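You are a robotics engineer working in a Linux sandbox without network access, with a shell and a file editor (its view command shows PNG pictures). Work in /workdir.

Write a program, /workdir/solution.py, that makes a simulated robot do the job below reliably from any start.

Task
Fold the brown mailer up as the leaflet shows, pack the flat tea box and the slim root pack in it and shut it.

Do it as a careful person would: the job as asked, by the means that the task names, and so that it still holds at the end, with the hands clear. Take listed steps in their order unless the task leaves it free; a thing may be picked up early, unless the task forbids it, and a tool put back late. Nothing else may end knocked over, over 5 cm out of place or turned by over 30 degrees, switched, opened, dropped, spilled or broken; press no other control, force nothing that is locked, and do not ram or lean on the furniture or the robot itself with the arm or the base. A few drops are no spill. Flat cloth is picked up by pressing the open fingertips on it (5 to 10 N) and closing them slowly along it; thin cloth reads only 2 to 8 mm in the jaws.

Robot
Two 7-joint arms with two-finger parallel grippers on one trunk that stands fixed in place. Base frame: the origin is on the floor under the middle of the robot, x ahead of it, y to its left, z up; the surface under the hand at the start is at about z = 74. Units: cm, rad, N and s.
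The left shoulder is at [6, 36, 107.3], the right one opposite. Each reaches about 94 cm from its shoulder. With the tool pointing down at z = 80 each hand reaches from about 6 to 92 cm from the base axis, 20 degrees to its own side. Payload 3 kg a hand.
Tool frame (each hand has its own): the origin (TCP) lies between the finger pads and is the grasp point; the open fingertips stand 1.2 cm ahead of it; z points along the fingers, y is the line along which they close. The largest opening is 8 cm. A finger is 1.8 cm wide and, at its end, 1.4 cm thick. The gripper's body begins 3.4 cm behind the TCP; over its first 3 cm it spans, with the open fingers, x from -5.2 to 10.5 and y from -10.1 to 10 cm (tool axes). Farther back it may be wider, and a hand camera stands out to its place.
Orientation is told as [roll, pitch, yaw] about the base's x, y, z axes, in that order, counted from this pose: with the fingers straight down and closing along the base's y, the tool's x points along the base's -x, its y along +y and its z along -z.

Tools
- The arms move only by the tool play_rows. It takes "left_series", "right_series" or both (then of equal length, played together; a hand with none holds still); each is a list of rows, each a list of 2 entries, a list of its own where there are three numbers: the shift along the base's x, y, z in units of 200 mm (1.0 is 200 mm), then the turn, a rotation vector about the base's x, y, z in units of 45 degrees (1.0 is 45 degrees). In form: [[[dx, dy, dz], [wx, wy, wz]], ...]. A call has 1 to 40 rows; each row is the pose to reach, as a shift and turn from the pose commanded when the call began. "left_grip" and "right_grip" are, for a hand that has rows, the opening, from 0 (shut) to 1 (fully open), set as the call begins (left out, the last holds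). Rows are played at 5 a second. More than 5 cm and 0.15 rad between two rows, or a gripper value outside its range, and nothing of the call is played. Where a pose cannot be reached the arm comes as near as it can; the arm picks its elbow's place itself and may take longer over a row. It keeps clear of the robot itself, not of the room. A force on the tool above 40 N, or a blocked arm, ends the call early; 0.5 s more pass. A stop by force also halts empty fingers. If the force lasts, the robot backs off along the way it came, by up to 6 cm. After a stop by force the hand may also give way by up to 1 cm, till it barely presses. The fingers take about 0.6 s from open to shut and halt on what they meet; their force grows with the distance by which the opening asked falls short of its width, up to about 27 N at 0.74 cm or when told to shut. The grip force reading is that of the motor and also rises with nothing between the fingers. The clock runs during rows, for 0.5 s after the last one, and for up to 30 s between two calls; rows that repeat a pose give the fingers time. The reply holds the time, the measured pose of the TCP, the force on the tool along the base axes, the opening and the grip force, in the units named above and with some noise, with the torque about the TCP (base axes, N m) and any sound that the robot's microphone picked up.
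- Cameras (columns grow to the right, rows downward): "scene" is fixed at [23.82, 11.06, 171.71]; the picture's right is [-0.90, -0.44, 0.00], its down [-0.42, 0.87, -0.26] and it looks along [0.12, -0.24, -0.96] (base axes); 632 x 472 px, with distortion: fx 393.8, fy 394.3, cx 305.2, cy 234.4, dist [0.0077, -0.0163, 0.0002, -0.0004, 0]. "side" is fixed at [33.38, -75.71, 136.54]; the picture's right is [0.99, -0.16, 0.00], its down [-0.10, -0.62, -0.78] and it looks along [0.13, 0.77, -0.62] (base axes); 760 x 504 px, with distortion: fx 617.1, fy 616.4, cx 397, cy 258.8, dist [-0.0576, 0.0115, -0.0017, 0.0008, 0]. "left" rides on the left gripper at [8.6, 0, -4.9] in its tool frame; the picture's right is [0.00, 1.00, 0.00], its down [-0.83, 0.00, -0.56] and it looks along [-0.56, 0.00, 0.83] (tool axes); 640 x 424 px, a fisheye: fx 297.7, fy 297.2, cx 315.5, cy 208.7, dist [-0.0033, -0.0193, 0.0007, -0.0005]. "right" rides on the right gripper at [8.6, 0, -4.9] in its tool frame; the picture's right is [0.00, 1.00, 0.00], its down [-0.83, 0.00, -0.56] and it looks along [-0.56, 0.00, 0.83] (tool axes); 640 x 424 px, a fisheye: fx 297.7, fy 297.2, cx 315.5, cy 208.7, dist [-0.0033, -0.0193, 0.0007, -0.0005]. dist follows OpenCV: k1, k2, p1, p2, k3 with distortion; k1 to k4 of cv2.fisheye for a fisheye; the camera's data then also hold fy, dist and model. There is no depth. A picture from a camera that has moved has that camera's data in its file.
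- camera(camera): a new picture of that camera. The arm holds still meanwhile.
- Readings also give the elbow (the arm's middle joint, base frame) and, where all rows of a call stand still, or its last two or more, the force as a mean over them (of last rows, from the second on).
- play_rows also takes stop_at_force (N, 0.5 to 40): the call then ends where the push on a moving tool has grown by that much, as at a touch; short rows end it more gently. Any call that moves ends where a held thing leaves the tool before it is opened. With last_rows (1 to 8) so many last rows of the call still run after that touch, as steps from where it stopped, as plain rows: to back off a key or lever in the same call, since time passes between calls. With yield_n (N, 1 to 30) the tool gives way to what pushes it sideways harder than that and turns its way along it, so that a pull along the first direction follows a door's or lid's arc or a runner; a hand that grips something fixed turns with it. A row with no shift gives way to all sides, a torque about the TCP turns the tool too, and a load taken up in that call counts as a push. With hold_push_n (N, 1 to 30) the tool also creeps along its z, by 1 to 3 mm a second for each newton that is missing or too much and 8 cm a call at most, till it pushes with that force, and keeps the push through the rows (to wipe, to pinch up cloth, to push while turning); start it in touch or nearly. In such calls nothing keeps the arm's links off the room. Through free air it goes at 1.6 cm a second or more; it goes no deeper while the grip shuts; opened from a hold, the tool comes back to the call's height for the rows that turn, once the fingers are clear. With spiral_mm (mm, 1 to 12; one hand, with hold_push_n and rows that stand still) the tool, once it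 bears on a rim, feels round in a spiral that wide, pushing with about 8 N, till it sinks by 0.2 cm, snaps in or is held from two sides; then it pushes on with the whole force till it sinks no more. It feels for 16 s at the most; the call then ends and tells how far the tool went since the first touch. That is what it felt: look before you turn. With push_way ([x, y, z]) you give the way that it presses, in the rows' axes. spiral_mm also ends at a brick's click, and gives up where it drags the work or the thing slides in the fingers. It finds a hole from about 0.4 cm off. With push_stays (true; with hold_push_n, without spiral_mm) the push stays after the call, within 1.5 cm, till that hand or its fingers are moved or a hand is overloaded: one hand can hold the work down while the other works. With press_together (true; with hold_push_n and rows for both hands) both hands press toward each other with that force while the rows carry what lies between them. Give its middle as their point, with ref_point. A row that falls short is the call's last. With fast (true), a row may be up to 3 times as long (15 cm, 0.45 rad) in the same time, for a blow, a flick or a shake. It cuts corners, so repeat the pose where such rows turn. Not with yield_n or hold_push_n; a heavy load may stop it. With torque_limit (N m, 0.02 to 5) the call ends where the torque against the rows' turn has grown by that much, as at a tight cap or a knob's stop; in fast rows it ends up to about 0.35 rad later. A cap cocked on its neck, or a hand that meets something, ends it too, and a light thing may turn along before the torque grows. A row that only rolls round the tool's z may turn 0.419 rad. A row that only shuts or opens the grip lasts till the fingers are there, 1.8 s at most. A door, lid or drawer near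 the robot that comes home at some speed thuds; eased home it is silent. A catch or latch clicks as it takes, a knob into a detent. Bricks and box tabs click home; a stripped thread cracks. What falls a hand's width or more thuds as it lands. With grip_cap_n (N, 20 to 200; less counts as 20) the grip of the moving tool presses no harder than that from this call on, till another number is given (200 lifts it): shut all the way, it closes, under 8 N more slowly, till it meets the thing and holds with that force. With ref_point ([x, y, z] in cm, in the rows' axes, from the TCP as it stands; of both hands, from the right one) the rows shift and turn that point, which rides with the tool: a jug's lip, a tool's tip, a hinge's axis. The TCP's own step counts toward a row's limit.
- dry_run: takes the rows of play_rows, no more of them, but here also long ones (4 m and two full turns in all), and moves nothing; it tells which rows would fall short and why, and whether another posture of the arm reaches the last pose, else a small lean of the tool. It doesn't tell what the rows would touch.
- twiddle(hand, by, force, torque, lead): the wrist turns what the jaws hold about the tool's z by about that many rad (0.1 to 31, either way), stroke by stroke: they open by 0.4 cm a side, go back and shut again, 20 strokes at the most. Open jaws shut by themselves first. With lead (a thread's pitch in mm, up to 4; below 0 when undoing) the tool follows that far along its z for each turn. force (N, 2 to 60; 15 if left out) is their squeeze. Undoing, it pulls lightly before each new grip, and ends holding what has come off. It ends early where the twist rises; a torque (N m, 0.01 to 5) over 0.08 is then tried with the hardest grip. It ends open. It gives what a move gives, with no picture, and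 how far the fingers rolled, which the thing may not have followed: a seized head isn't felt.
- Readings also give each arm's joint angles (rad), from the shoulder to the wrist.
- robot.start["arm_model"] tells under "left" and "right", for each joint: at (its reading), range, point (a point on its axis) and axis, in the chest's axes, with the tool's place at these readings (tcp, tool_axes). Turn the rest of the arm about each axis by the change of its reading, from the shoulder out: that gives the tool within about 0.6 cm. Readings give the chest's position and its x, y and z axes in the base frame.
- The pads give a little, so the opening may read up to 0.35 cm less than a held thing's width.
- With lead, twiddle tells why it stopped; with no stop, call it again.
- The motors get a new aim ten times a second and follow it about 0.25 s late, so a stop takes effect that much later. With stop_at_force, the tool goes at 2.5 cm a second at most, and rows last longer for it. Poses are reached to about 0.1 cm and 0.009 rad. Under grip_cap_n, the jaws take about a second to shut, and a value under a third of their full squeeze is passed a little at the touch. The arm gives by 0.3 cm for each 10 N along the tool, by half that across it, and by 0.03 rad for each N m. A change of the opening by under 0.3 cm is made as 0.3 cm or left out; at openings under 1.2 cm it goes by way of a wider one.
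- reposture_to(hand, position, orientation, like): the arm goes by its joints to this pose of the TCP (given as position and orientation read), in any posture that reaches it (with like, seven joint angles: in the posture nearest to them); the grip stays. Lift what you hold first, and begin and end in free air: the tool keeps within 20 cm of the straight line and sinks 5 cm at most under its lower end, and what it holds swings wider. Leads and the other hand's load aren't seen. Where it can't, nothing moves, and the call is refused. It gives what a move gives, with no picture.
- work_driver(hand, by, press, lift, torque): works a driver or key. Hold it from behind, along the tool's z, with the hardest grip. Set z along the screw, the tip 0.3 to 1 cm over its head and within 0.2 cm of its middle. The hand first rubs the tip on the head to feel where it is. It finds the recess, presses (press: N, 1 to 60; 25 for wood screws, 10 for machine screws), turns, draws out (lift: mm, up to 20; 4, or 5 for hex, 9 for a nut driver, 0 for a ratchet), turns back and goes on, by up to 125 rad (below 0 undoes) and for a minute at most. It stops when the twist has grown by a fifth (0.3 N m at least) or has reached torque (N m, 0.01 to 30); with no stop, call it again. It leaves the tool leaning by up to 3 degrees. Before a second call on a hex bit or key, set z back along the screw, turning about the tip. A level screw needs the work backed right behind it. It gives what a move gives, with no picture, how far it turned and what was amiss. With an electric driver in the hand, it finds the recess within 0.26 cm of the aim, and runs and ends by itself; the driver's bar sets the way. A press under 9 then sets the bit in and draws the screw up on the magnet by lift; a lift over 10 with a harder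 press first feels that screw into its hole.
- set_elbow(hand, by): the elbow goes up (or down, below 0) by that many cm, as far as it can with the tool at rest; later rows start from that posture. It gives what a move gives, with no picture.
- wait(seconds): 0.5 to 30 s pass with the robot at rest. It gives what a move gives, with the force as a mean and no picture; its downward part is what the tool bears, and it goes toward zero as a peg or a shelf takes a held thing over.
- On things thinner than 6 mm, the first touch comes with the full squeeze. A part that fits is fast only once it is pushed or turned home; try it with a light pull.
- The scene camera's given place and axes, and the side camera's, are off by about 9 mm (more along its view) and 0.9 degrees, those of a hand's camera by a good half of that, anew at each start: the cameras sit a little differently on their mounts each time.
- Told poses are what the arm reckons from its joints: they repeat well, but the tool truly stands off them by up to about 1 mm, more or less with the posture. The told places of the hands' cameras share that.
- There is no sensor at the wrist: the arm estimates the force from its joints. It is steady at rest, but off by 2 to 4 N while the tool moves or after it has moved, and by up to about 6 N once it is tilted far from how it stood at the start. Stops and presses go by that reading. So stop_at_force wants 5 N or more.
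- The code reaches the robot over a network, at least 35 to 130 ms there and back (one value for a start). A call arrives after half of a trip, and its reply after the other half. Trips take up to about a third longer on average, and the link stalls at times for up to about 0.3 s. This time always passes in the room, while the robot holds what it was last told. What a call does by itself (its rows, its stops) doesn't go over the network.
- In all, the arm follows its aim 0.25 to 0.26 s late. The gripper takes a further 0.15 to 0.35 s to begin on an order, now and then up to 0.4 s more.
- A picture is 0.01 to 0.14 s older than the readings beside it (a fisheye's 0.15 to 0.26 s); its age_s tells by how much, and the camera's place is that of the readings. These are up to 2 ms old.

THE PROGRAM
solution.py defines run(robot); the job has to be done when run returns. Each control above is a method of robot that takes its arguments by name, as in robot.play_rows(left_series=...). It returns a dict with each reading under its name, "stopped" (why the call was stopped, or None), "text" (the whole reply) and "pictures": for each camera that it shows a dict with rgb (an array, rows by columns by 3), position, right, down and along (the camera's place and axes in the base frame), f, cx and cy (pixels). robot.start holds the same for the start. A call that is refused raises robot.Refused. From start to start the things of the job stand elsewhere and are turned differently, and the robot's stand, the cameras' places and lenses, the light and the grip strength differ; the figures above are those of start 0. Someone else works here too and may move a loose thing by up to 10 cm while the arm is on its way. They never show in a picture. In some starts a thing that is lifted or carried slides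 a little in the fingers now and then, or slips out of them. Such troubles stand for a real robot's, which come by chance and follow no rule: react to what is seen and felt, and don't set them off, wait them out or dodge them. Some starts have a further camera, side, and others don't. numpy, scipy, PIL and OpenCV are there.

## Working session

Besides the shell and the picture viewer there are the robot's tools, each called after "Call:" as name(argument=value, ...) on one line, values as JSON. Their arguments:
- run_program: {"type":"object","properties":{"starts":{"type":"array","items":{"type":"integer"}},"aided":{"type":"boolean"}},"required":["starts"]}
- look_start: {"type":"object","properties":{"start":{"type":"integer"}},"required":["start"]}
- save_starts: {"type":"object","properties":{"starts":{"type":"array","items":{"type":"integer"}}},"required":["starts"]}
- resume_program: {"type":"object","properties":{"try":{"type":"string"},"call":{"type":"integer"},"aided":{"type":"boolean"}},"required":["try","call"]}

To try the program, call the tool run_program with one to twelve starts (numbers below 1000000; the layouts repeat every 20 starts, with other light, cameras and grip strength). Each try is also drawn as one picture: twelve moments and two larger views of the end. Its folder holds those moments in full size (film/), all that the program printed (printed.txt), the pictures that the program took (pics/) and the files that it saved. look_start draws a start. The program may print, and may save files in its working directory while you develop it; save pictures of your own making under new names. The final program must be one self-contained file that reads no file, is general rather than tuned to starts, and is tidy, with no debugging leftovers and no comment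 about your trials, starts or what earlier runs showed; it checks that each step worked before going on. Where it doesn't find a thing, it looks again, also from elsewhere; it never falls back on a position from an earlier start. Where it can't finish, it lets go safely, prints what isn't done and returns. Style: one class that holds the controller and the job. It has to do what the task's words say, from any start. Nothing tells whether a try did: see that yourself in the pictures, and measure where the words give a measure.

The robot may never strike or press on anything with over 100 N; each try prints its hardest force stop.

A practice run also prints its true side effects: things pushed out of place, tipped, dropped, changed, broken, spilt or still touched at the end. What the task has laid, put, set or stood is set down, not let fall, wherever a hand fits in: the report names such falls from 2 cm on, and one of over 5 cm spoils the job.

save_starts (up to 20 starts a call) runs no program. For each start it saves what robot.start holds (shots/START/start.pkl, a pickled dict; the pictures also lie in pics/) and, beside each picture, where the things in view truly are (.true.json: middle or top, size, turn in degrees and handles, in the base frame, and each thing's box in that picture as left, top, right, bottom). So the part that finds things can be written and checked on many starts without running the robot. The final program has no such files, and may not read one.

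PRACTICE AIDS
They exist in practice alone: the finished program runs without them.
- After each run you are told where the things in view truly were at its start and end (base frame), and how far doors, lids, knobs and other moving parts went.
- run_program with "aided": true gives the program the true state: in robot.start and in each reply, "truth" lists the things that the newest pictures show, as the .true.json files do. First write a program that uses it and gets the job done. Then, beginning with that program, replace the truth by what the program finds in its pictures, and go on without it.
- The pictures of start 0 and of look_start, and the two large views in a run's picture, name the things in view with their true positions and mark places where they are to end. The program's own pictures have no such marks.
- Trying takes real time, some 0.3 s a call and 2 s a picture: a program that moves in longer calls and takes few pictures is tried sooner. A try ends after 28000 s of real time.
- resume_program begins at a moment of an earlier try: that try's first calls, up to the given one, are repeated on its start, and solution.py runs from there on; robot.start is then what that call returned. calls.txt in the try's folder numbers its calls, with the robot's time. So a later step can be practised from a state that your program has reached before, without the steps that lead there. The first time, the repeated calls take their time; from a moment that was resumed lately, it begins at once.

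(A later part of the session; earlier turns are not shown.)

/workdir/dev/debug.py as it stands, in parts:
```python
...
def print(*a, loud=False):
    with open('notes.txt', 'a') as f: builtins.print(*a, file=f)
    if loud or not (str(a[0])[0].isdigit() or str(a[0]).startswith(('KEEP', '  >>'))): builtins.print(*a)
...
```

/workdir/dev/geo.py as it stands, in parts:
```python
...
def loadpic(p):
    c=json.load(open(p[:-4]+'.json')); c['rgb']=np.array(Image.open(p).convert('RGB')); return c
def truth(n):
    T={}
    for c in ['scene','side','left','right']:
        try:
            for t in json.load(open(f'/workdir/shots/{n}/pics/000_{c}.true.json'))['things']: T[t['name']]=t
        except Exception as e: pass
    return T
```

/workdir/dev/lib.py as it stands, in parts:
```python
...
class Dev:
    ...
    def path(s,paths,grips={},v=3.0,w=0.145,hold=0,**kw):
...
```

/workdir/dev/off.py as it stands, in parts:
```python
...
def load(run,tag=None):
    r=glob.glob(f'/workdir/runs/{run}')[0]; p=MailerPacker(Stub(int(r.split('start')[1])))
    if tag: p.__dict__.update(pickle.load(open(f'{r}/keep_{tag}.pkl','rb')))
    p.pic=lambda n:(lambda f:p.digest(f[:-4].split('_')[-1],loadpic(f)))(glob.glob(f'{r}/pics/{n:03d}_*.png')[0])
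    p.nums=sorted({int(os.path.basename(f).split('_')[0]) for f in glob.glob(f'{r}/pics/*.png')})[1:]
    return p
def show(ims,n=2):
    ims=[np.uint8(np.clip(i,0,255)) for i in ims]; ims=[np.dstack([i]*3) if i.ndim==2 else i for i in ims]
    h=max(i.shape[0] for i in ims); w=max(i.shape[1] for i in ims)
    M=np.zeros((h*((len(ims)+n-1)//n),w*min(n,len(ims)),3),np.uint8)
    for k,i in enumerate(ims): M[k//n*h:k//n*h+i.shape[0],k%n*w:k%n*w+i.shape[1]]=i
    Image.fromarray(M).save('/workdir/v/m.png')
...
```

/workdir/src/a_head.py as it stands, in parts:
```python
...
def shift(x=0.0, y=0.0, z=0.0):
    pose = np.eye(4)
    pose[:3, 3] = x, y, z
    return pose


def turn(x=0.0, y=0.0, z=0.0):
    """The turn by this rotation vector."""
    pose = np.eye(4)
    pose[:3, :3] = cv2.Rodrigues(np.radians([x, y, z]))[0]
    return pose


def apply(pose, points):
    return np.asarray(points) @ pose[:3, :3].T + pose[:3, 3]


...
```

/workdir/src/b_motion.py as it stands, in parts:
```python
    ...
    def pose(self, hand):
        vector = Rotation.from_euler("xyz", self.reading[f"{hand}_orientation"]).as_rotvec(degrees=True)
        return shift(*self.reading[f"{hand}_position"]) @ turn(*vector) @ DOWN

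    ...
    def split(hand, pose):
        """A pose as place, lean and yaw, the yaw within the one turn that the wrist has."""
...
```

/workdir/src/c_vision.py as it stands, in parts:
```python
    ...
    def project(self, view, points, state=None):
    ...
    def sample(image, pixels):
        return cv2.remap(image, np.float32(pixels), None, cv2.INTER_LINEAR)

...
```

Call:
run_program(starts=[26,29,30,31,33,37], aided=true)

```text
start 26: the program ran to its end; ended at 744 s after 407 calls; force stops 0; side effects: none; picture: runs/086_start26/film.png
truly, at the start (base frame, cm): brown mailer middle [39.9, 6.3, 74.1], turned -73.0 degrees; flat tea box middle [41.6, -23.1, 74.8], turned 170.0 degrees; brown mailer inside top [40.3, 6.4, 74.3], turned -73.0 degrees; slim root pack middle [31.0, 31.3, 74.8], turned -119.0 degrees; brown mailer right inner wall middle [44.9, -9.9, 74.1], turned to -0.0 degrees (shut 90.0, open 0.0); brown mailer right wall top middle [44.0, -7.0, 74.1], turned to -0.0 degrees (shut 90.0, open 0.0); brown mailer right outer wall middle [43.0, -3.9, 74.1], turned to -0.0 degrees (shut 90.0, open 0.0); brown mailer right back ear middle [49.7, -0.6, 74.1], turned to 0.0 degrees (shut 90.0, open 0.0); brown mailer right front ear middle [35.7, -5.0, 74.1], turned to -0.0 degrees (shut 90.0, open 0.0); muslin middle [50.6, -37.8, 75.8], its own corners [[59.9, -38.8, 74.5], [55.6, -32.3, 74.1], [42.4, -31.6, 74.1], [47.7, -47.6, 74.1]], 23% lying open; brown mailer right lid wing middle [56.6, 2.3, 74.1], turned to 0.0 degrees (shut 90.0, open 0.0); brown mailer left lid wing middle [51.4, 19.0, 74.1], turned to 0.0 degrees (shut 90.0, open 0.0); leaflet middle [76.1, 2.5, 87.3], turned -77.0 degrees; brown mailer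 back wall middle [47.1, 8.5, 74.1], turned to -0.0 degrees (shut 90.0, open 0.0); brown mailer left back ear middle [44.1, 17.5, 74.1], turned to 0.0 degrees (shut 90.0, open 0.0); brown mailer front wall middle [32.7, 4.1, 74.1], turned to 0.0 degrees (shut 90.0, open 0.0)
truly, at the end (base frame, cm): brown mailer middle [43.8, 1.6, 74.1], turned -87.0 degrees; flat tea box middle [43.8, 1.5, 75.1], turned 93.0 degrees; brown mailer inside top [44.2, 1.6, 74.3], turned -87.0 degrees; slim root pack middle [44.3, 1.5, 76.8], turned -87.0 degrees; muslin middle [50.6, -37.8, 75.8], its own corners [[59.9, -38.8, 74.5], [55.6, -32.3, 74.1], [42.4, -31.6, 74.1], [47.7, -47.6, 74.1]], 23% lying open; folded yellow t-shirt middle [42.6, 61.6, 76.9], turned -87.0 degrees; steel platter middle [55.1, -58.7, 75.2], turned -88.0 degrees; basket middle [37.7, -59.2, 76.5], turned -88.0 degrees; folded yellow t-shirt middle [44.3, 62.2, 74.9], turned -90.0 degrees; brown mailer left wall top middle [43.5, 9.1, 79.9], turned to 90.1 degrees (shut 90.0, open 0.0); brown mailer left outer wall middle [43.5, 9.5, 77.0], turned to 89.5 degrees (shut 90.0, open 0.0); brown mailer left back ear middle [46.0, 9.2, 76.8], turned to 89.4 degrees (shut 90.0, open 0.0); brown mailer left inner wall middle [43.5, 8.7, 77.1], turned to 89.2 degrees (shut 90.0, open 0.0); brown mailer left lid wing middle [43.7, 8.2, 77.6], turned to 92.8 degrees (shut 90.0, open 0.0); brown mailer left front ear middle [40.8, 9.0, 76.9], turned to 89.4 degrees (shut 90.0, open 0.0); brown mailer right wall top middle [44.1, -5.9, 79.8], turned to 92.5 degrees (shut 90.0, open 0.0)
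truly, parts that move: brown mailer right inner wall turns from 90 (shut) to 0 (open) degrees: -0 at the start, -0 to 109.8 on the way, 86.8 at the end; brown mailer right wall top turns from 90 (shut) to 0 (open) degrees: -0 at the start, -1.8 to 99.1 on the way, 92.5 at the end; brown mailer right outer wall turns from 90 (shut) to 0 (open) degrees: -0 at the start, -0 to 90.5 on the way, 89.5 at the end; brown mailer right back ear turns from 90 (shut) to 0 (open) degrees: 0 at the start, -12 to 156 on the way, 89.4 at the end; brown mailer right front ear turns from 90 (shut) to 0 (open) degrees: -0 at the start, -4.9 to 153.2 on the way, 89.4 at the end; brown mailer right lid wing turns from 90 (shut) to 0 (open) degrees: 0 at the start, -1.5 to 161.4 on the way, 93.3 at the end; brown mailer left lid wing turns from 90 (shut) to 0 (open) degrees: 0 at the start, 0 to 160.6 on the way, 92.8 at the end; brown mailer back wall turns from 90 (shut) to 0 (open) degrees: -0 at the start, -6.9 to 140.5 on the way, 91.3 at the end
ALL DONE

start 29: the program ran to its end; ended at 727 s after 402 calls; force stops 0; side effects: none; picture: runs/086_start29/film.png
truly, at the start (base frame, cm): brown mailer middle [37.5, 3.2, 74.1], turned -119.0 degrees; flat tea box middle [33.0, -25.6, 74.8], turned 7.0 degrees; brown mailer inside top [37.8, 3.0, 74.3], turned -119.0 degrees; slim root pack middle [34.5, 26.5, 74.8], turned 161.0 degrees; brown mailer tuck flap middle [56.6, -7.3, 74.1], turned to -0.0 degrees (shut 90.0, open 0.0); brown mailer right lid wing middle [46.3, -11.6, 74.1], turned to 0.0 degrees (shut 90.0, open 0.0); brown mailer lid middle [50.5, -3.9, 74.1], turned to -0.0 degrees (shut 90.0, open 0.0); brown mailer right back ear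 middle [39.4, -8.7, 74.1], turned to 0.0 degrees (shut 90.0, open 0.0); brown mailer back wall middle [44.1, -0.4, 74.1], turned to -0.0 degrees (shut 90.0, open 0.0); brown mailer left lid wing middle [54.7, 3.8, 74.1], turned to 0.0 degrees (shut 90.0, open 0.0); brown mailer left inner wall middle [45.6, 18.1, 74.1], turned to -0.0 degrees (shut 90.0, open 0.0); leaflet middle [78.5, 3.6, 87.3], turned -107.0 degrees; brown mailer left wall top middle [44.1, 15.4, 74.1], turned to -0.0 degrees (shut 90.0, open 0.0); muslin middle [45.7, -40.3, 75.8], its own corners [[54.7, -42.6, 74.5], [51.4, -35.5, 74.1], [38.4, -33.1, 74.1], [41.6, -49.7, 74.1]], 23% lying open; brown mailer left back ear middle [48.5, 8.0, 74.1], turned to 0.0 degrees (shut 90.0, open 0.0); brown mailer right outer wall middle [32.4, -6.2, 74.1], turned to -0.0 degrees (shut 90.0, open 0.0)
truly, at the end (base frame, cm): brown mailer middle [44.6, -1.4, 74.1], turned -93.0 degrees; brown mailer inside top [45.0, -1.4, 74.3], turned -93.0 degrees; slim root pack middle [44.8, -1.5, 76.8], turned 87.0 degrees; muslin middle [45.7, -40.3, 75.8], its own corners [[54.7, -42.6, 74.5], [51.4, -35.5, 74.1], [38.4, -33.1, 74.1], [41.6, -49.7, 74.1]], 23% lying open; folded yellow t-shirt middle [50.8, 59.3, 76.9], turned -95.0 degrees; folded yellow t-shirt middle [52.6, 59.6, 74.9], turned -97.0 degrees; steel platter middle [47.5, -61.6, 75.2], turned -96.0 degrees; basket middle [30.1, -59.8, 76.5], turned -96.0 degrees; brown mailer right wall top middle [44.2, -8.9, 79.8], turned to 94.1 degrees (shut 90.0, open 0.0); brown mailer right outer wall middle [44.2, -9.2, 77.0], turned to 89.5 degrees (shut 90.0, open 0.0); brown mailer right back ear middle [46.8, -9.0, 76.8], turned to 89.4 degrees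 (shut 90.0, open 0.0); brown mailer right inner wall middle [44.2, -8.5, 77.0], turned to 85.2 degrees (shut 90.0, open 0.0); brown mailer right lid wing middle [44.4, -8.0, 77.6], turned to 93.2 degrees (shut 90.0, open 0.0); brown mailer right front ear middle [41.5, -8.7, 76.9], turned to 89.4 degrees (shut 90.0, open 0.0); brown mailer left wall top middle [45.0, 6.1, 79.9], turned to 89.9 degrees (shut 90.0, open 0.0); brown mailer left outer wall middle [45.0, 6.5, 77.0], turned to 89.5 degrees (shut 90.0, open 0.0)
truly, parts that move: brown mailer tuck flap turns from 90 (shut) to 0 (open) degrees: -0 at the start, -0 to 127 on the way, 88 at the end; brown mailer right lid wing turns from 90 (shut) to 0 (open) degrees: 0 at the start, -0.8 to 161.1 on the way, 93.2 at the end; brown mailer lid turns from 90 (shut) to 0 (open) degrees: -0 at the start, -124.2 to 91.5 on the way, 91.5 at the end; brown mailer right back ear turns from 90 (shut) to 0 (open) degrees: 0 at the start, -10.6 to 159.2 on the way, 89.4 at the end; brown mailer back wall turns from 90 (shut) to 0 (open) degrees: -0 at the start, -7.3 to 139.9 on the way, 91.3 at the end; brown mailer left lid wing turns from 90 (shut) to 0 (open) degrees: 0 at the start, 0 to 161 on the way, 92 at the end; brown mailer left inner wall turns from 90 (shut) to 0 (open) degrees: -0 at the start, -0 to 110.2 on the way, 89.3 at the end; brown mailer left wall top turns from 90 (shut) to 0 (open) degrees: -0 at the start, -2.9 to 98.8 on the way, 89.9 at the end
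ALL DONE

start 30: the program ran to its end; ended at 734 s after 405 calls; force stops 0; side effects: none; picture: runs/086_start30/film.png
truly, at the start (base frame, cm): brown mailer middle [48.9, 7.7, 74.1], turned -25.0 degrees; flat tea box middle [41.9, -16.8, 74.8], turned -17.0 degrees; brown mailer inside top [49.0, 8.1, 74.3], turned -25.0 degrees; slim root pack middle [53.0, 40.1, 74.8], turned 59.0 degrees; brown mailer left lid wing middle [47.3, 24.9, 74.1], turned to 0.0 degrees (shut 90.0, open 0.0); brown mailer tuck flap middle [58.2, 27.4, 74.1], turned to -0.0 degrees (shut 90.0, open 0.0); brown mailer left back ear middle [43.4, 18.5, 74.1], turned to 0.0 degrees (shut 90.0, open 0.0); brown mailer lid middle [55.2, 21.2, 74.1], turned to -0.0 degrees (shut 90.0, open 0.0); muslin middle [58.0, -30.7, 75.8], its own corners [[67.2, -32.1, 74.5], [63.2, -25.4, 74.1], [50.1, -24.1, 74.1], [54.8, -40.4, 74.1]], 23% lying open; brown mailer back wall middle [52.1, 14.5, 74.1], turned to -0.0 degrees (shut 90.0, open 0.0); brown mailer right front ear middle [54.3, -3.0, 74.1], turned to -0.0 degrees (shut 90.0, open 0.0); brown mailer left wall top middle [36.3, 13.7, 74.1], turned to -0.0 degrees (shut 90.0, open 0.0); brown mailer left outer wall middle [39.2, 12.3, 74.1], turned to -0.0 degrees (shut 90.0, open 0.0); brown mailer left inner wall middle [33.5, 15.0, 74.1], turned to -0.0 degrees (shut 90.0, open 0.0); brown mailer right inner wall middle [64.2, 0.4, 74.1], turned to -0.0 degrees (shut 90.0, open 0.0); brown mailer right lid wing middle [63.1, 17.4, 74.1], turned to 0.0 degrees (shut 90.0, open 0.0)
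truly, at the end (base frame, cm): brown mailer middle [47.4, 7.7, 74.2], turned -91.0 degrees; flat tea box middle [47.5, 7.6, 75.1], turned -91.0 degrees; brown mailer inside top [47.8, 7.7, 74.3], turned -91.0 degrees; slim root pack middle [47.7, 7.1, 76.8], turned 90.0 degrees; basket middle [44.2, -51.5, 76.5], turned -91.0 degrees; muslin middle [58.0, -30.7, 75.8], its own corners [[67.2, -32.1, 74.5], [63.2, -25.4, 74.1], [50.1, -24.1, 74.1], [54.8, -40.4, 74.1]], 23% lying open; steel platter middle [61.7, -51.7, 75.2], turned -91.0 degrees; brown mailer left wall top middle [47.5, 15.2, 79.9], turned to 90.5 degrees (shut 90.0, open 0.0); brown mailer left outer wall middle [47.5, 15.5, 77.0], turned to 89.5 degrees (shut 90.0, open 0.0); brown mailer left front ear middle [44.8, 15.2, 76.9], turned to 89.4 degrees (shut 90.0, open 0.0); brown mailer left inner wall middle [47.5, 14.8, 77.1], turned to 88.8 degrees (shut 90.0, open 0.0); brown mailer left lid wing middle [47.6, 14.3, 77.6], turned to 92.9 degrees (shut 90.0, open 0.0); brown mailer left back ear middle [50.1, 15.2, 76.8], turned to 89.4 degrees (shut 90.0, open 0.0); folded yellow t-shirt middle [54.0, 69.0, 76.9], turned -89.0 degrees; brown mailer lid middle [47.4, 7.7, 79.6], turned to 91.5 degrees (shut 90.0, open 0.0); folded yellow t-shirt middle [55.7, 69.5, 74.9], turned -92.0 degrees
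truly, parts that move: brown mailer left lid wing turns from 90 (shut) to 0 (open) degrees: 0 at the start, 0 to 160.8 on the way, 92.9 at the end; brown mailer tuck flap turns from 90 (shut) to 0 (open) degrees: -0 at the start, -0 to 127 on the way, 88 at the end; brown mailer left back ear turns from 90 (shut) to 0 (open) degrees: 0 at the start, -9.8 to 141.6 on the way, 89.4 at the end; brown mailer lid turns from 90 (shut) to 0 (open) degrees: -0 at the start, -123.5 to 91.5 on the way, 91.5 at the end; brown mailer back wall turns from 90 (shut) to 0 (open) degrees: -0 at the start, -6.8 to 139.4 on the way, 91.3 at the end; brown mailer right front ear turns from 90 (shut) to 0 (open) degrees: -0 at the start, -10.2 to 156.9 on the way, 89.4 at the end; brown mailer left wall top turns from 90 (shut) to 0 (open) degrees: -0 at the start, -2.8 to 98.8 on the way, 90.5 at the end; brown mailer left outer wall turns from 90 (shut) to 0 (open) degrees: -0 at the start, -0 to 90.5 on the way, 89.5 at the end
ALL DONE

start 31: the program ran to its end; ended at 740 s after 405 calls; force stops 0; side effects: none; picture: runs/086_start31/film.png
truly, at the start (base frame, cm): brown mailer middle [47.0, -12.2, 74.1], turned -71.0 degrees; flat tea box middle [44.9, -36.4, 74.8], turned -132.0 degrees; brown mailer inside top [47.4, -12.0, 74.3], turned -71.0 degrees; slim root pack middle [45.3, 15.3, 74.8], turned -14.0 degrees; brown mailer left lid wing middle [58.1, 1.0, 74.1], turned to 0.0 degrees (shut 90.0, open 0.0); muslin middle [58.8, -47.5, 75.8], its own corners [[68.0, -48.8, 74.5], [64.0, -42.1, 74.1], [50.8, -40.9, 74.1], [55.6, -57.2, 74.1]], 23% lying open; brown mailer tuck flap middle [67.6, -5.0, 74.1], turned to -0.0 degrees (shut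 90.0, open 0.0); brown mailer right inner wall middle [52.6, -28.2, 74.1], turned to -0.0 degrees (shut 90.0, open 0.0); brown mailer lid middle [61.0, -7.3, 74.1], turned to -0.0 degrees (shut 90.0, open 0.0); brown mailer left back ear middle [50.8, -0.8, 74.1], turned to 0.0 degrees (shut 90.0, open 0.0); leaflet middle [85.0, -9.2, 87.3], turned -74.0 degrees; brown mailer right wall top middle [51.6, -25.3, 74.1], turned to -0.0 degrees (shut 90.0, open 0.0); brown mailer right front ear middle [43.2, -23.6, 74.1], turned to -0.0 degrees (shut 90.0, open 0.0); brown mailer right outer wall middle [50.6, -22.3, 74.1], turned to -0.0 degrees (shut 90.0, open 0.0); brown mailer back wall middle [54.1, -9.7, 74.1], turned to -0.0 degrees (shut 90.0, open 0.0); brown mailer left inner wall middle [41.4, 3.9, 74.1], turned to -0.0 degrees (shut 90.0, open 0.0)
truly, at the end (base frame, cm): brown mailer middle [46.4, -7.7, 74.1], turned -93.0 degrees; flat tea box middle [46.5, -7.7, 75.1], turned -92.0 degrees; brown mailer inside top [46.8, -7.7, 74.3], turned -93.0 degrees; slim root pack middle [46.7, -8.3, 76.8], turned -92.0 degrees; folded yellow t-shirt middle [54.1, 52.2, 76.9], turned -89.0 degrees; muslin middle [58.8, -47.5, 75.8], its own corners [[68.0, -48.8, 74.5], [64.0, -42.1, 74.1], [50.8, -40.9, 74.1], [55.6, -57.2, 74.1]], 23% lying open; folded yellow t-shirt middle [55.9, 52.7, 74.9], turned -92.0 degrees; brown mailer right wall top middle [46.1, -15.2, 79.9], turned to 89.9 degrees (shut 90.0, open 0.0); brown mailer right outer wall middle [46.1, -15.5, 77.0], turned to 89.5 degrees (shut 90.0, open 0.0); brown mailer right back ear middle [48.7, -15.3, 76.8], turned to 89.4 degrees (shut 90.0, open 0.0); brown mailer right lid wing middle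 [46.3, -14.4, 77.6], turned to 88.9 degrees (shut 90.0, open 0.0); brown mailer right inner wall middle [46.1, -14.8, 77.1], turned to 89.4 degrees (shut 90.0, open 0.0); brown mailer right front ear middle [43.4, -15.1, 76.9], turned to 89.4 degrees (shut 90.0, open 0.0); basket middle [45.1, -68.4, 76.5], turned -90.0 degrees; brown mailer lid middle [46.5, -7.7, 79.6], turned to 91.5 degrees (shut 90.0, open 0.0); brown mailer back wall middle [51.0, -7.9, 77.0], turned to 91.2 degrees (shut 90.0, open 0.0)
truly, parts that move: brown mailer left lid wing turns from 90 (shut) to 0 (open) degrees: 0 at the start, -1.5 to 161.1 on the way, 92.4 at the end; brown mailer tuck flap turns from 90 (shut) to 0 (open) degrees: -0 at the start, -0 to 126.5 on the way, 88 at the end; brown mailer right inner wall turns from 90 (shut) to 0 (open) degrees: -0 at the start, -0 to 109.9 on the way, 89.4 at the end; brown mailer lid turns from 90 (shut) to 0 (open) degrees: -0 at the start, -123.5 to 91.5 on the way, 91.5 at the end; brown mailer left back ear turns from 90 (shut) to 0 (open) degrees: 0 at the start, -8.2 to 157.3 on the way, 89.4 at the end; brown mailer right wall top turns from 90 (shut) to 0 (open) degrees: -0 at the start, -3 to 92 on the way, 89.9 at the end; brown mailer right front ear turns from 90 (shut) to 0 (open) degrees: -0 at the start, -5.9 to 148.8 on the way, 89.4 at the end; brown mailer right outer wall turns from 90 (shut) to 0 (open) degrees: -0 at the start, -0 to 90.6 on the way, 89.5 at the end
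ALL DONE

start 33: the program ran to its end; ended at 763 s after 409 calls; force stops 1, the hardest at 40 N; side effects: none; picture: runs/086_start33/film.png
truly, at the start (base frame, cm): brown mailer middle [44.6, 13.6, 74.1], turned -68.0 degrees; flat tea box middle [36.0, -13.3, 74.8], turned 58.0 degrees; brown mailer inside top [45.0, 13.8, 74.3], turned -68.0 degrees; slim root pack middle [40.2, 43.9, 74.8], turned 124.0 degrees; brown mailer left inner wall middle [38.1, 29.3, 74.1], turned to -0.0 degrees (shut 90.0, open 0.0); brown mailer left wall top middle [39.3, 26.5, 74.1], turned to -0.0 degrees (shut 90.0, open 0.0); brown mailer left outer wall middle [40.5, 23.5, 74.1], turned to -0.0 degrees (shut 90.0, open 0.0); brown mailer left back ear middle [47.8, 25.2, 74.1], turned to 0.0 degrees (shut 90.0, open 0.0); brown mailer left front ear middle [34.2, 19.6, 74.1], turned to -0.0 degrees (shut 90.0, open 0.0); brown mailer left lid wing middle [55.0, 27.3, 74.1], turned to 0.0 degrees (shut 90.0, open 0.0); leaflet middle [78.6, 18.9, 87.3], turned -99.0 degrees; brown mailer right lid wing middle [61.6, 11.1, 74.1], turned to 0.0 degrees (shut 90.0, open 0.0); brown mailer right back ear middle [55.0, 7.6, 74.1], turned to 0.0 degrees (shut 90.0, open 0.0); brown mailer right inner wall middle [51.0, -2.1, 74.1], turned to -0.0 degrees (shut 90.0, open 0.0); brown mailer back wall middle [51.5, 16.5, 74.1], turned to -0.0 degrees (shut 90.0, open 0.0); brown mailer right wall top middle [49.9, 0.8, 74.1], turned to -0.0 degrees (shut 90.0, open 0.0)
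truly, at the end (base frame, cm): brown mailer middle [46.7, 1.7, 74.1], turned -87.0 degrees; flat tea box middle [46.7, 1.5, 75.1], turned 94.0 degrees; brown mailer inside top [47.1, 1.7, 74.3], turned -87.0 degrees; slim root pack middle [47.4, 1.2, 76.8], turned 91.0 degrees; basket middle [42.7, -47.9, 76.5], turned -87.0 degrees; steel platter middle [60.2, -47.0, 75.2], turned -87.0 degrees; muslin middle [54.5, -25.9, 75.6], its own corners [[64.1, -25.6, 74.1], [58.4, -18.7, 74.1], [45.5, -19.7, 74.1], [53.1, -36.1, 74.1]], 25% lying open; brown mailer left wall top middle [46.4, 9.2, 79.9], turned to 90.1 degrees (shut 90.0, open 0.0); small balance middle [55.0, -68.8, 77.2], turned -87.0 degrees; brown mailer left outer wall middle [46.4, 9.5, 77.0], turned to 89.5 degrees (shut 90.0, open 0.0); brown mailer left back ear middle [49.0, 9.3, 76.8], turned to 89.4 degrees (shut 90.0, open 0.0); brown mailer left inner wall middle [46.4, 8.8, 77.1], turned to 89.2 degrees (shut 90.0, open 0.0); brown mailer left front ear middle [43.7, 9.1, 76.9], turned to 89.4 degrees (shut 90.0, open 0.0); brown mailer left lid wing middle [46.6, 8.3, 77.6], turned to 92.1 degrees (shut 90.0, open 0.0); brown mailer right wall top middle [47.1, -5.8, 79.9], turned to 90.5 degrees (shut 90.0, open 0.0); folded yellow t-shirt middle [44.9, 73.0, 76.9], turned -86.0 degrees
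truly, parts that move: brown mailer left inner wall turns from 90 (shut) to 0 (open) degrees: -0 at the start, -0 to 110.9 on the way, 89.2 at the end; brown mailer left wall top turns from 90 (shut) to 0 (open) degrees: -0 at the start, -2.7 to 94.3 on the way, 90.1 at the end; brown mailer left outer wall turns from 90 (shut) to 0 (open) degrees: -0 at the start, -0 to 90.4 on the way, 89.5 at the end; brown mailer left back ear turns from 90 (shut) to 0 (open) degrees: 0 at the start, -9.5 to 136.9 on the way, 89.4 at the end; brown mailer left front ear turns from 90 (shut) to 0 (open) degrees: -0 at the start, -7.5 to 156.5 on the way, 89.4 at the end; brown mailer left lid wing turns from 90 (shut) to 0 (open) degrees: 0 at the start, 0 to 160.6 on the way, 92.1 at the end; brown mailer right lid wing turns from 90 (shut) to 0 (open) degrees: 0 at the start, -1.5 to 161.1 on the way, 88.9 at the end; brown mailer right back ear turns from 90 (shut) to 0 (open) degrees: 0 at the start, -9.5 to 157.5 on the way, 89.4 at the end
ALL DONE

start 37: the program ran to its end; ended at 765 s after 423 calls; force stops 0; side effects: none; picture: runs/086_start37/film.png
truly, at the start (base frame, cm): brown mailer middle [39.4, -1.7, 74.1], turned -119.0 degrees; flat tea box middle [35.3, -24.5, 74.8], turned -23.0 degrees; brown mailer inside top [39.7, -1.9, 74.3], turned -119.0 degrees; slim root pack middle [45.2, 30.1, 74.8], turned 131.0 degrees; leaflet middle [81.1, 5.4, 87.3], turned -94.0 degrees; muslin middle [55.3, -38.1, 75.8], its own corners [[64.6, -38.8, 74.5], [60.0, -32.4, 74.1], [46.8, -32.2, 74.1], [52.8, -48.1, 74.1]], 23% lying open; brown mailer left inner wall middle [47.6, 13.1, 74.1], turned to -0.0 degrees (shut 90.0, open 0.0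); brown mailer tuck flap middle [58.4, -12.3, 74.1], turned to -0.0 degrees (shut 90.0, open 0.0); brown mailer left wall top middle [46.1, 10.4, 74.1], turned to -0.0 degrees (shut 90.0, open 0.0); brown mailer right lid wing middle [48.1, -16.6, 74.1], turned to 0.0 degrees (shut 90.0, open 0.0); brown mailer left outer wall middle [44.6, 7.6, 74.1], turned to -0.0 degrees (shut 90.0, open 0.0); brown mailer left back ear middle [50.4, 3.0, 74.1], turned to 0.0 degrees (shut 90.0, open 0.0); brown mailer lid middle [52.3, -8.9, 74.1], turned to -0.0 degrees (shut 90.0, open 0.0); brown mailer left lid wing middle [56.6, -1.3, 74.1], turned to 0.0 degrees (shut 90.0, open 0.0); brown mailer left front ear middle [37.6, 10.1, 74.1], turned to -0.0 degrees (shut 90.0, open 0.0); brown mailer right back ear middle [41.2, -13.6, 74.1], turned to 0.0 degrees (shut 90.0, open 0.0)
truly, at the end (base frame, cm): brown mailer middle [46.3, 1.4, 74.1], turned -86.0 degrees; flat tea box middle [46.4, 1.5, 75.1], turned -86.0 degrees; brown mailer inside top [46.7, 1.4, 74.3], turned -86.0 degrees; slim root pack middle [46.8, 1.5, 76.8], turned 97.0 degrees; muslin middle [55.3, -38.1, 75.8], its own corners [[64.6, -38.8, 74.5], [60.0, -32.4, 74.1], [46.8, -32.2, 74.1], [52.8, -48.1, 74.1]], 23% lying open; folded yellow t-shirt middle [43.2, 60.9, 76.9], turned -85.0 degrees; basket middle [43.2, -60.0, 76.5], turned -86.0 degrees; folded yellow t-shirt middle [44.8, 61.5, 74.9], turned -87.0 degrees; steel platter middle [60.7, -58.8, 75.2], turned -86.0 degrees; brown mailer left wall top middle [45.8, 8.9, 79.8], turned to 91.2 degrees (shut 90.0, open 0.0); brown mailer left outer wall middle [45.7, 9.3, 77.0], turned to 89.5 degrees (shut 90.0, open 0.0); brown mailer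 left back ear middle [48.3, 9.1, 76.8], turned to 89.4 degrees (shut 90.0, open 0.0); brown mailer left inner wall middle [45.8, 8.5, 77.1], turned to 88.1 degrees (shut 90.0, open 0.0); brown mailer left lid wing middle [46.0, 8.0, 77.6], turned to 93.1 degrees (shut 90.0, open 0.0); brown mailer left front ear middle [43.1, 8.7, 76.9], turned to 89.4 degrees (shut 90.0, open 0.0); brown mailer right wall top middle [46.8, -6.1, 79.9], turned to 90.2 degrees (shut 90.0, open 0.0)
truly, parts that move: brown mailer left inner wall turns from 90 (shut) to 0 (open) degrees: -0 at the start, -0 to 109 on the way, 88.1 at the end; brown mailer tuck flap turns from 90 (shut) to 0 (open) degrees: -0 at the start, -0 to 126.5 on the way, 88 at the end; brown mailer left wall top turns from 90 (shut) to 0 (open) degrees: -0 at the start, -3.1 to 99.2 on the way, 91.2 at the end; brown mailer right lid wing turns from 90 (shut) to 0 (open) degrees: 0 at the start, 0 to 160.7 on the way, 92.8 at the end; brown mailer left outer wall turns from 90 (shut) to 0 (open) degrees: -0 at the start, -0 to 90.5 on the way, 89.5 at the end; brown mailer left back ear turns from 90 (shut) to 0 (open) degrees: 0 at the start, -8.1 to 157.3 on the way, 89.4 at the end; brown mailer lid turns from 90 (shut) to 0 (open) degrees: -0 at the start, -123.4 to 91.5 on the way, 91.5 at the end; brown mailer left lid wing turns from 90 (shut) to 0 (open) degrees: 0 at the start, -1.5 to 161 on the way, 93.1 at the end
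pack the tea box: it has slipped out of the fingers
ALL DONE
```

```bash
cd /workdir; cp -r src src_086; for s in 26 29 30 31 33 37; do echo == $s; grep -E ">>|square|trouble" runs/086_start$s/notes.txt | grep -v -E "heard: click'\]|held thing left the tool" | cut -c1-200; done; dev/nt 086_start33 | grep -B4 -A4 "force" | head -20
```

```text
== 26
== 29
== 30
== 31
== 33
  >> 146 311.9 ['stopped in row 3 (right hand): the force on the tool passed its limit at 40 N (the readings are from after the stop); the commanded pose is now the me']
== 37
248 trouble e(-0.06,0.02,0.4) tea(19.2,-4.9,0.8,25,t0)
132 drag tilt1 b88 Lbe89
140 span b84 l-74 Lbe80 Fr(1,-1,18)
143 over Lfe90 Lbe90 Lo90 Lp65 Li21 Fr(2,-1,17)
145 down Lp94 Li46 Fr(2,-1,16)
 >> 146 311.9 ['stopped in row 3 (right hand): the force on the tool passed its limit at 40 N (the readings are from after the stop)
148 2.2 1.9 2.14 77.39 Li68 Fr(2,1,19)
 >> 149 314.8 ['stopped in row 3 (left hand): the held thing left the tool
151 1.5 1.9 1.52 77.1 Lp71 Li105 Fr(3,-0,19)
153 1.5 2 1.55 77.18 Fr(3,-0,20)
```

View /workdir/runs/086_start33/film.png

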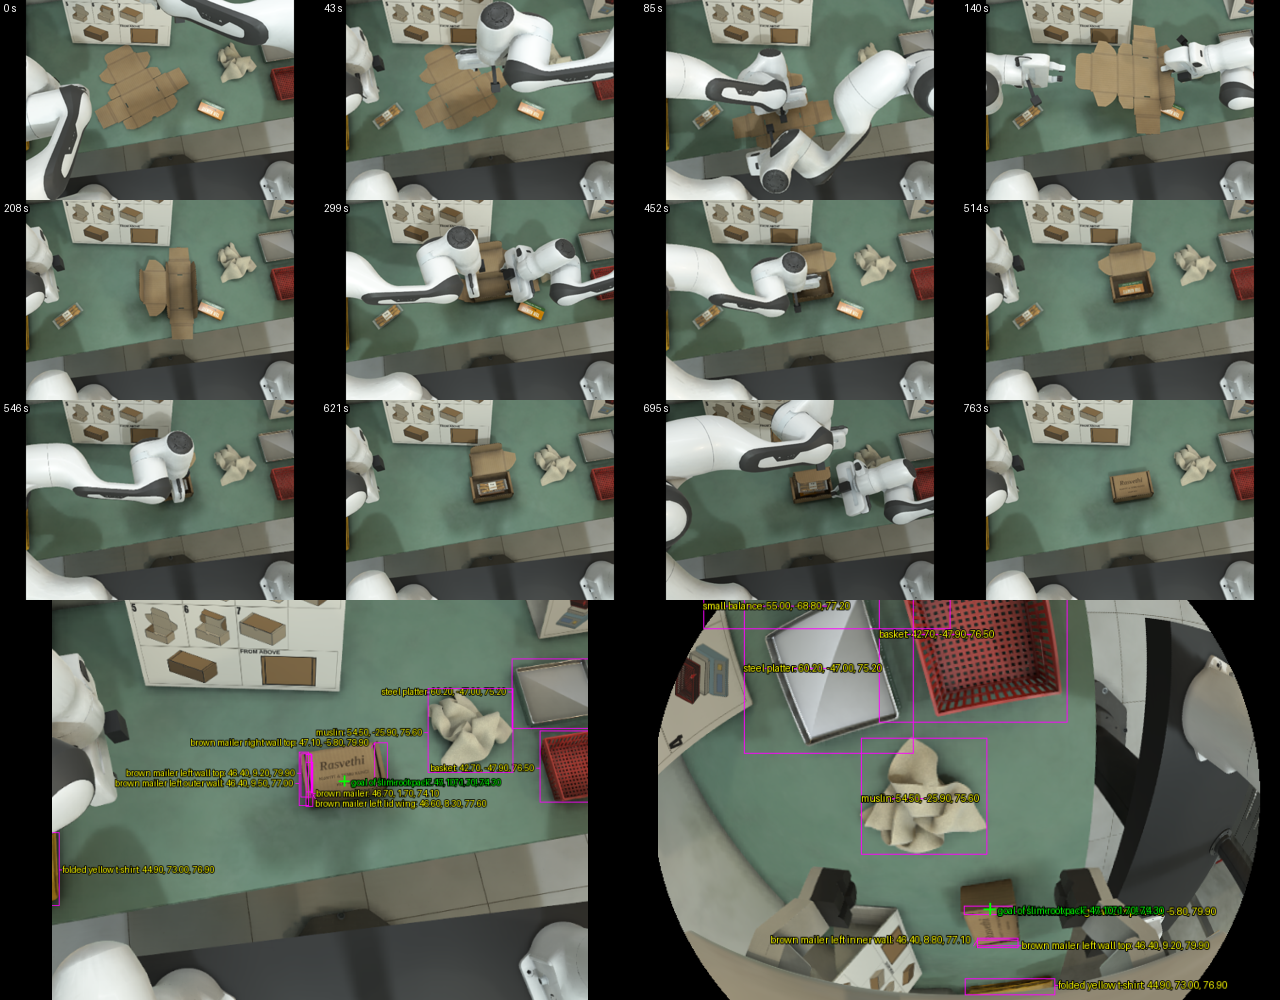

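```bash
cd /workdir && ls v | head -30; python3 - <<'EOF'
import json,glob
best=[]
for f in glob.glob('/workdir/shots/*/pics/*.true.json'):
    d=json.load(open(f))
    T=d if isinstance(d,list) else d.get('things',d.get('truth',[]))
    for t in T:
        if t.get('name')=='leaflet':
            b=t.get('box') or t.get('bbox')
            if b: best.append(((b[2]-b[0])*(b[3]-b[1]),f,b))
for b in sorted(best)[::-1][:6]: print(b)
EOF
```

```text
a.png
all.png
b.png
m.png
m1.png
sc0.png
sc1.png
sc2.png
sc3.png
(105165, '/workdir/shots/6/pics/000_right.true.json', [265, 170, 634, 455])
(96016, '/workdir/shots/12/pics/000_left.true.json', [11, 165, 364, 437])
(94800, '/workdir/shots/14/pics/000_left.true.json', [36, 68, 336, 384])
(94486, '/workdir/shots/16/pics/000_right.true.json', [211, 181, 608, 419])
(90174, '/workdir/shots/9/pics/000_right.true.json', [372, 108, 638, 447])
(90060, '/workdir/shots/17/pics/000_left.true.json', [-10, 185, 306, 470])
```

```bash
cd /workdir && cat > /tmp/lf.py <<'EOF'
exec(open('/workdir/dev/off.py').read())
# rectify the leaflet from the best picture of a run
best=[]
for run,c,yaw in (('086_start37',[81.1,5.4,87.3],-94),('086_start26',[76.1,2.5,87.3],-77),('086_start33',[78.6,18.9,87.3],-99)):
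    p=load(run); Fm=shift(*c)@turn(z=yaw)@turn(x=-28)
    u,w=np.meshgrid(np.arange(-21,21,0.045),np.arange(15.5,-15.5,-0.045)); P=apply(Fm,np.dstack([u,0*u,w]))
    for f in sorted(glob.glob(f'/workdir/runs/{run}/pics/*.png')):
        v=loadpic(f); pose=shift(*v['position']); pose[:3,:3]=np.array([v['right'],v['down'],v['along']]).T; v.update(pose=pose,camera=f[:-4].split('_')[-1])
        if v['camera']=='side': v['camera']='scene'
        px=p.project(v,P[::20,::20]); im=p.sample(np.asarray(v['rgb']),px); white=(im.min(2)>110).mean()
        area=np.abs(np.cross(px[1:,:-1]-px[:-1,:-1],px[:-1,1:]-px[:-1,:-1])).mean()
        best.append((white**4*area**.5,f,v,P,p))
_,f,v,P,p=max(best,key=lambda b:b[0]); print(f); show([p.sample(np.asarray(v['rgb']),p.project(v,P))],1)
EOF
python3 /tmp/lf.py 2>&1 | tail -1
```

```text
/workdir/runs/086_start26/pics/396_scene.png
```

View /workdir/v/m.png

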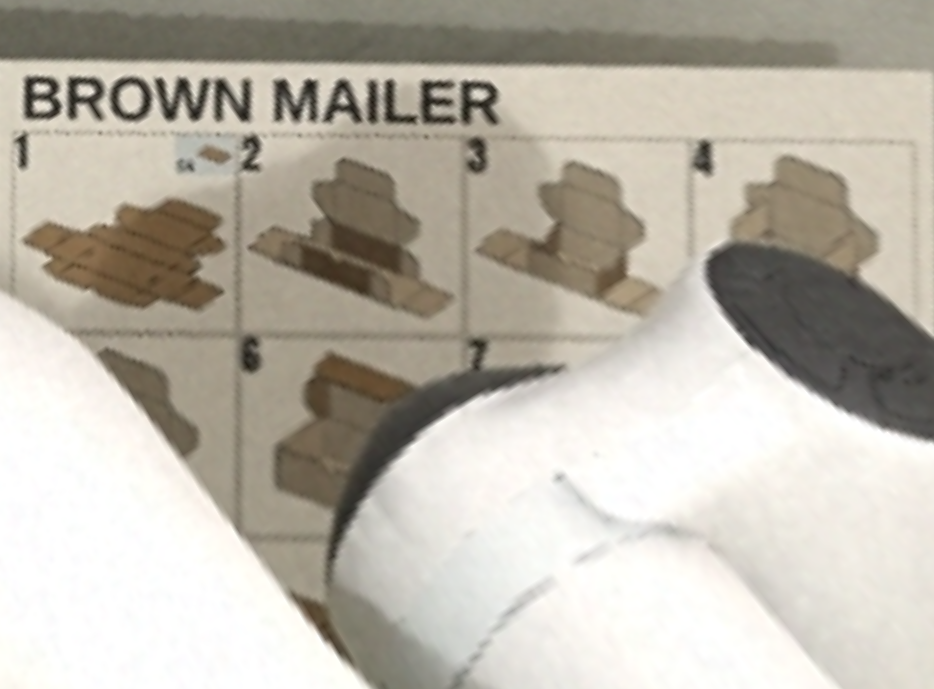

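```bash
cd /workdir && cat > dev/mv.py <<'EOF'
import sys,glob,re,os; sys.path.insert(0,'/workdir/dev')
from geo import truth
import numpy as np
for r in sorted(glob.glob('/workdir/runs/'+sys.argv[1]+'*')):
    n=r.split('start')[-1]
    if not n.isdigit() or not os.path.exists(r+'/notes.txt'): continue
    T=truth(int(n)%20); s=open(r+'/notes.txt').read(); o=[]
    for k,t in (('tea box','flat tea box'),('root pack','slim root pack')):
        m=[m for m in re.findall(r'\d+ '+k+r' (\S+) (\S+) (\S+) \d+',s) if float(m[0])>.74]
        if m: o.append(round(float(np.hypot(*(np.array(m[0][1:],float)-T[t]['centre'][:2]))),1))
    if o: print(os.path.basename(r),o,end='; ')
EOF
python3 dev/mv.py '0[678]'; echo; dev/nt 086_start37 'KEEP 4' 24
```

```text
063_start0 [0.2, 9.0]; 063_start14 [0.2, 0.1]; 063_start7 [6.0, 0.2]; 065_start0 [0.2]; 066_start0 [0.2]; 069_start0 [12.3, 9.0]; 070_start0 [4.4]; 071_start13 [1.0]; 071_start6 [11.2]; 077_start19 [0.0, 7.0]; 078_start1 [0.4, 0.3]; 078_start12 [0.1, 0.2]; 078_start16 [0.2, 0.4]; 079_start1 [0.4, 0.3]; 079_start10 [0.1]; 079_start3 [5.4, 8.9]; 079_start9 [0.1, 0.0]; 082_start0 [0.1, 0.2]; 082_start2 [0.1, 1.5]; 082_start5 [0.1, 0.2]; 082_start8 [0.1, 0.2]; 085_start4 [0.2, 0.1]; 086_start26 [0.2, 0.3]; 086_start29 [0.1, 0.2]; 086_start30 [0.4, 0.7]; 086_start31 [0.2, 1.2]; 086_start33 [0.6, 0.3]; 086_start37 [0.5, 0.1]; 
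KEEP 4 238 440.9
240 tea box 0.88 35.75 -24.25 156 f90
242 tea box 0.85 35.5 -24.5 156
244 track 0.88 [0. 0.2 0. ] tea(25.3,-12.1,0.8,63,t0) roo(-28.5,1.2,0.8,37,t0)
 >> 247 460.2 ['stopped in row 10 (right hand): the held thing left the tool
pack the tea box: it has slipped out of the fingers
248 trouble tea(19.2,-4.9,0.8,25,t0)
255 measured 2 0.003 90 89 -74 71 0
257 tea box 0.84 42.25 -17.75 120
259 tea box 0.90 42.25 -17.75 120
261 track 0.99 [0. 0. 0.]
265 track 0.98 [ 0. -0.2 -0. ] tea(-0.1,0.1,8.7,0,t0)
267 low 4.82 tilt1 tea(-0.1,0.1,2.9,0,t1)
281 measured 2 0.009 90 89 -73 71 0 l-74 tea(-0.2,0.1,1.1,-0,t0)
281 track 0.94 [0. 0.2 2. ]
285 measured 2 0.005 90 88 -73 71 0 b90
KEEP 5 285 522.9
287 root pack 0.81 45.25 30.0 129
289 root pack 0.83 45.25 30.25 132
291 track 0.92 [0.2 0. 0. ]
295 track 0.79 [ 0.6 -0.2 0. ] roo(0.1,0.1,8.9,-1,t0)
297 low 4.54 roo(0.1,0.0,2.9,-1,t0)
310 measured 2 0.009 90 89 -72 71 0
310 track 0.83 [0. 0.2 3.7]
314 measured 2 0.004 90 88 -72 71 0
```

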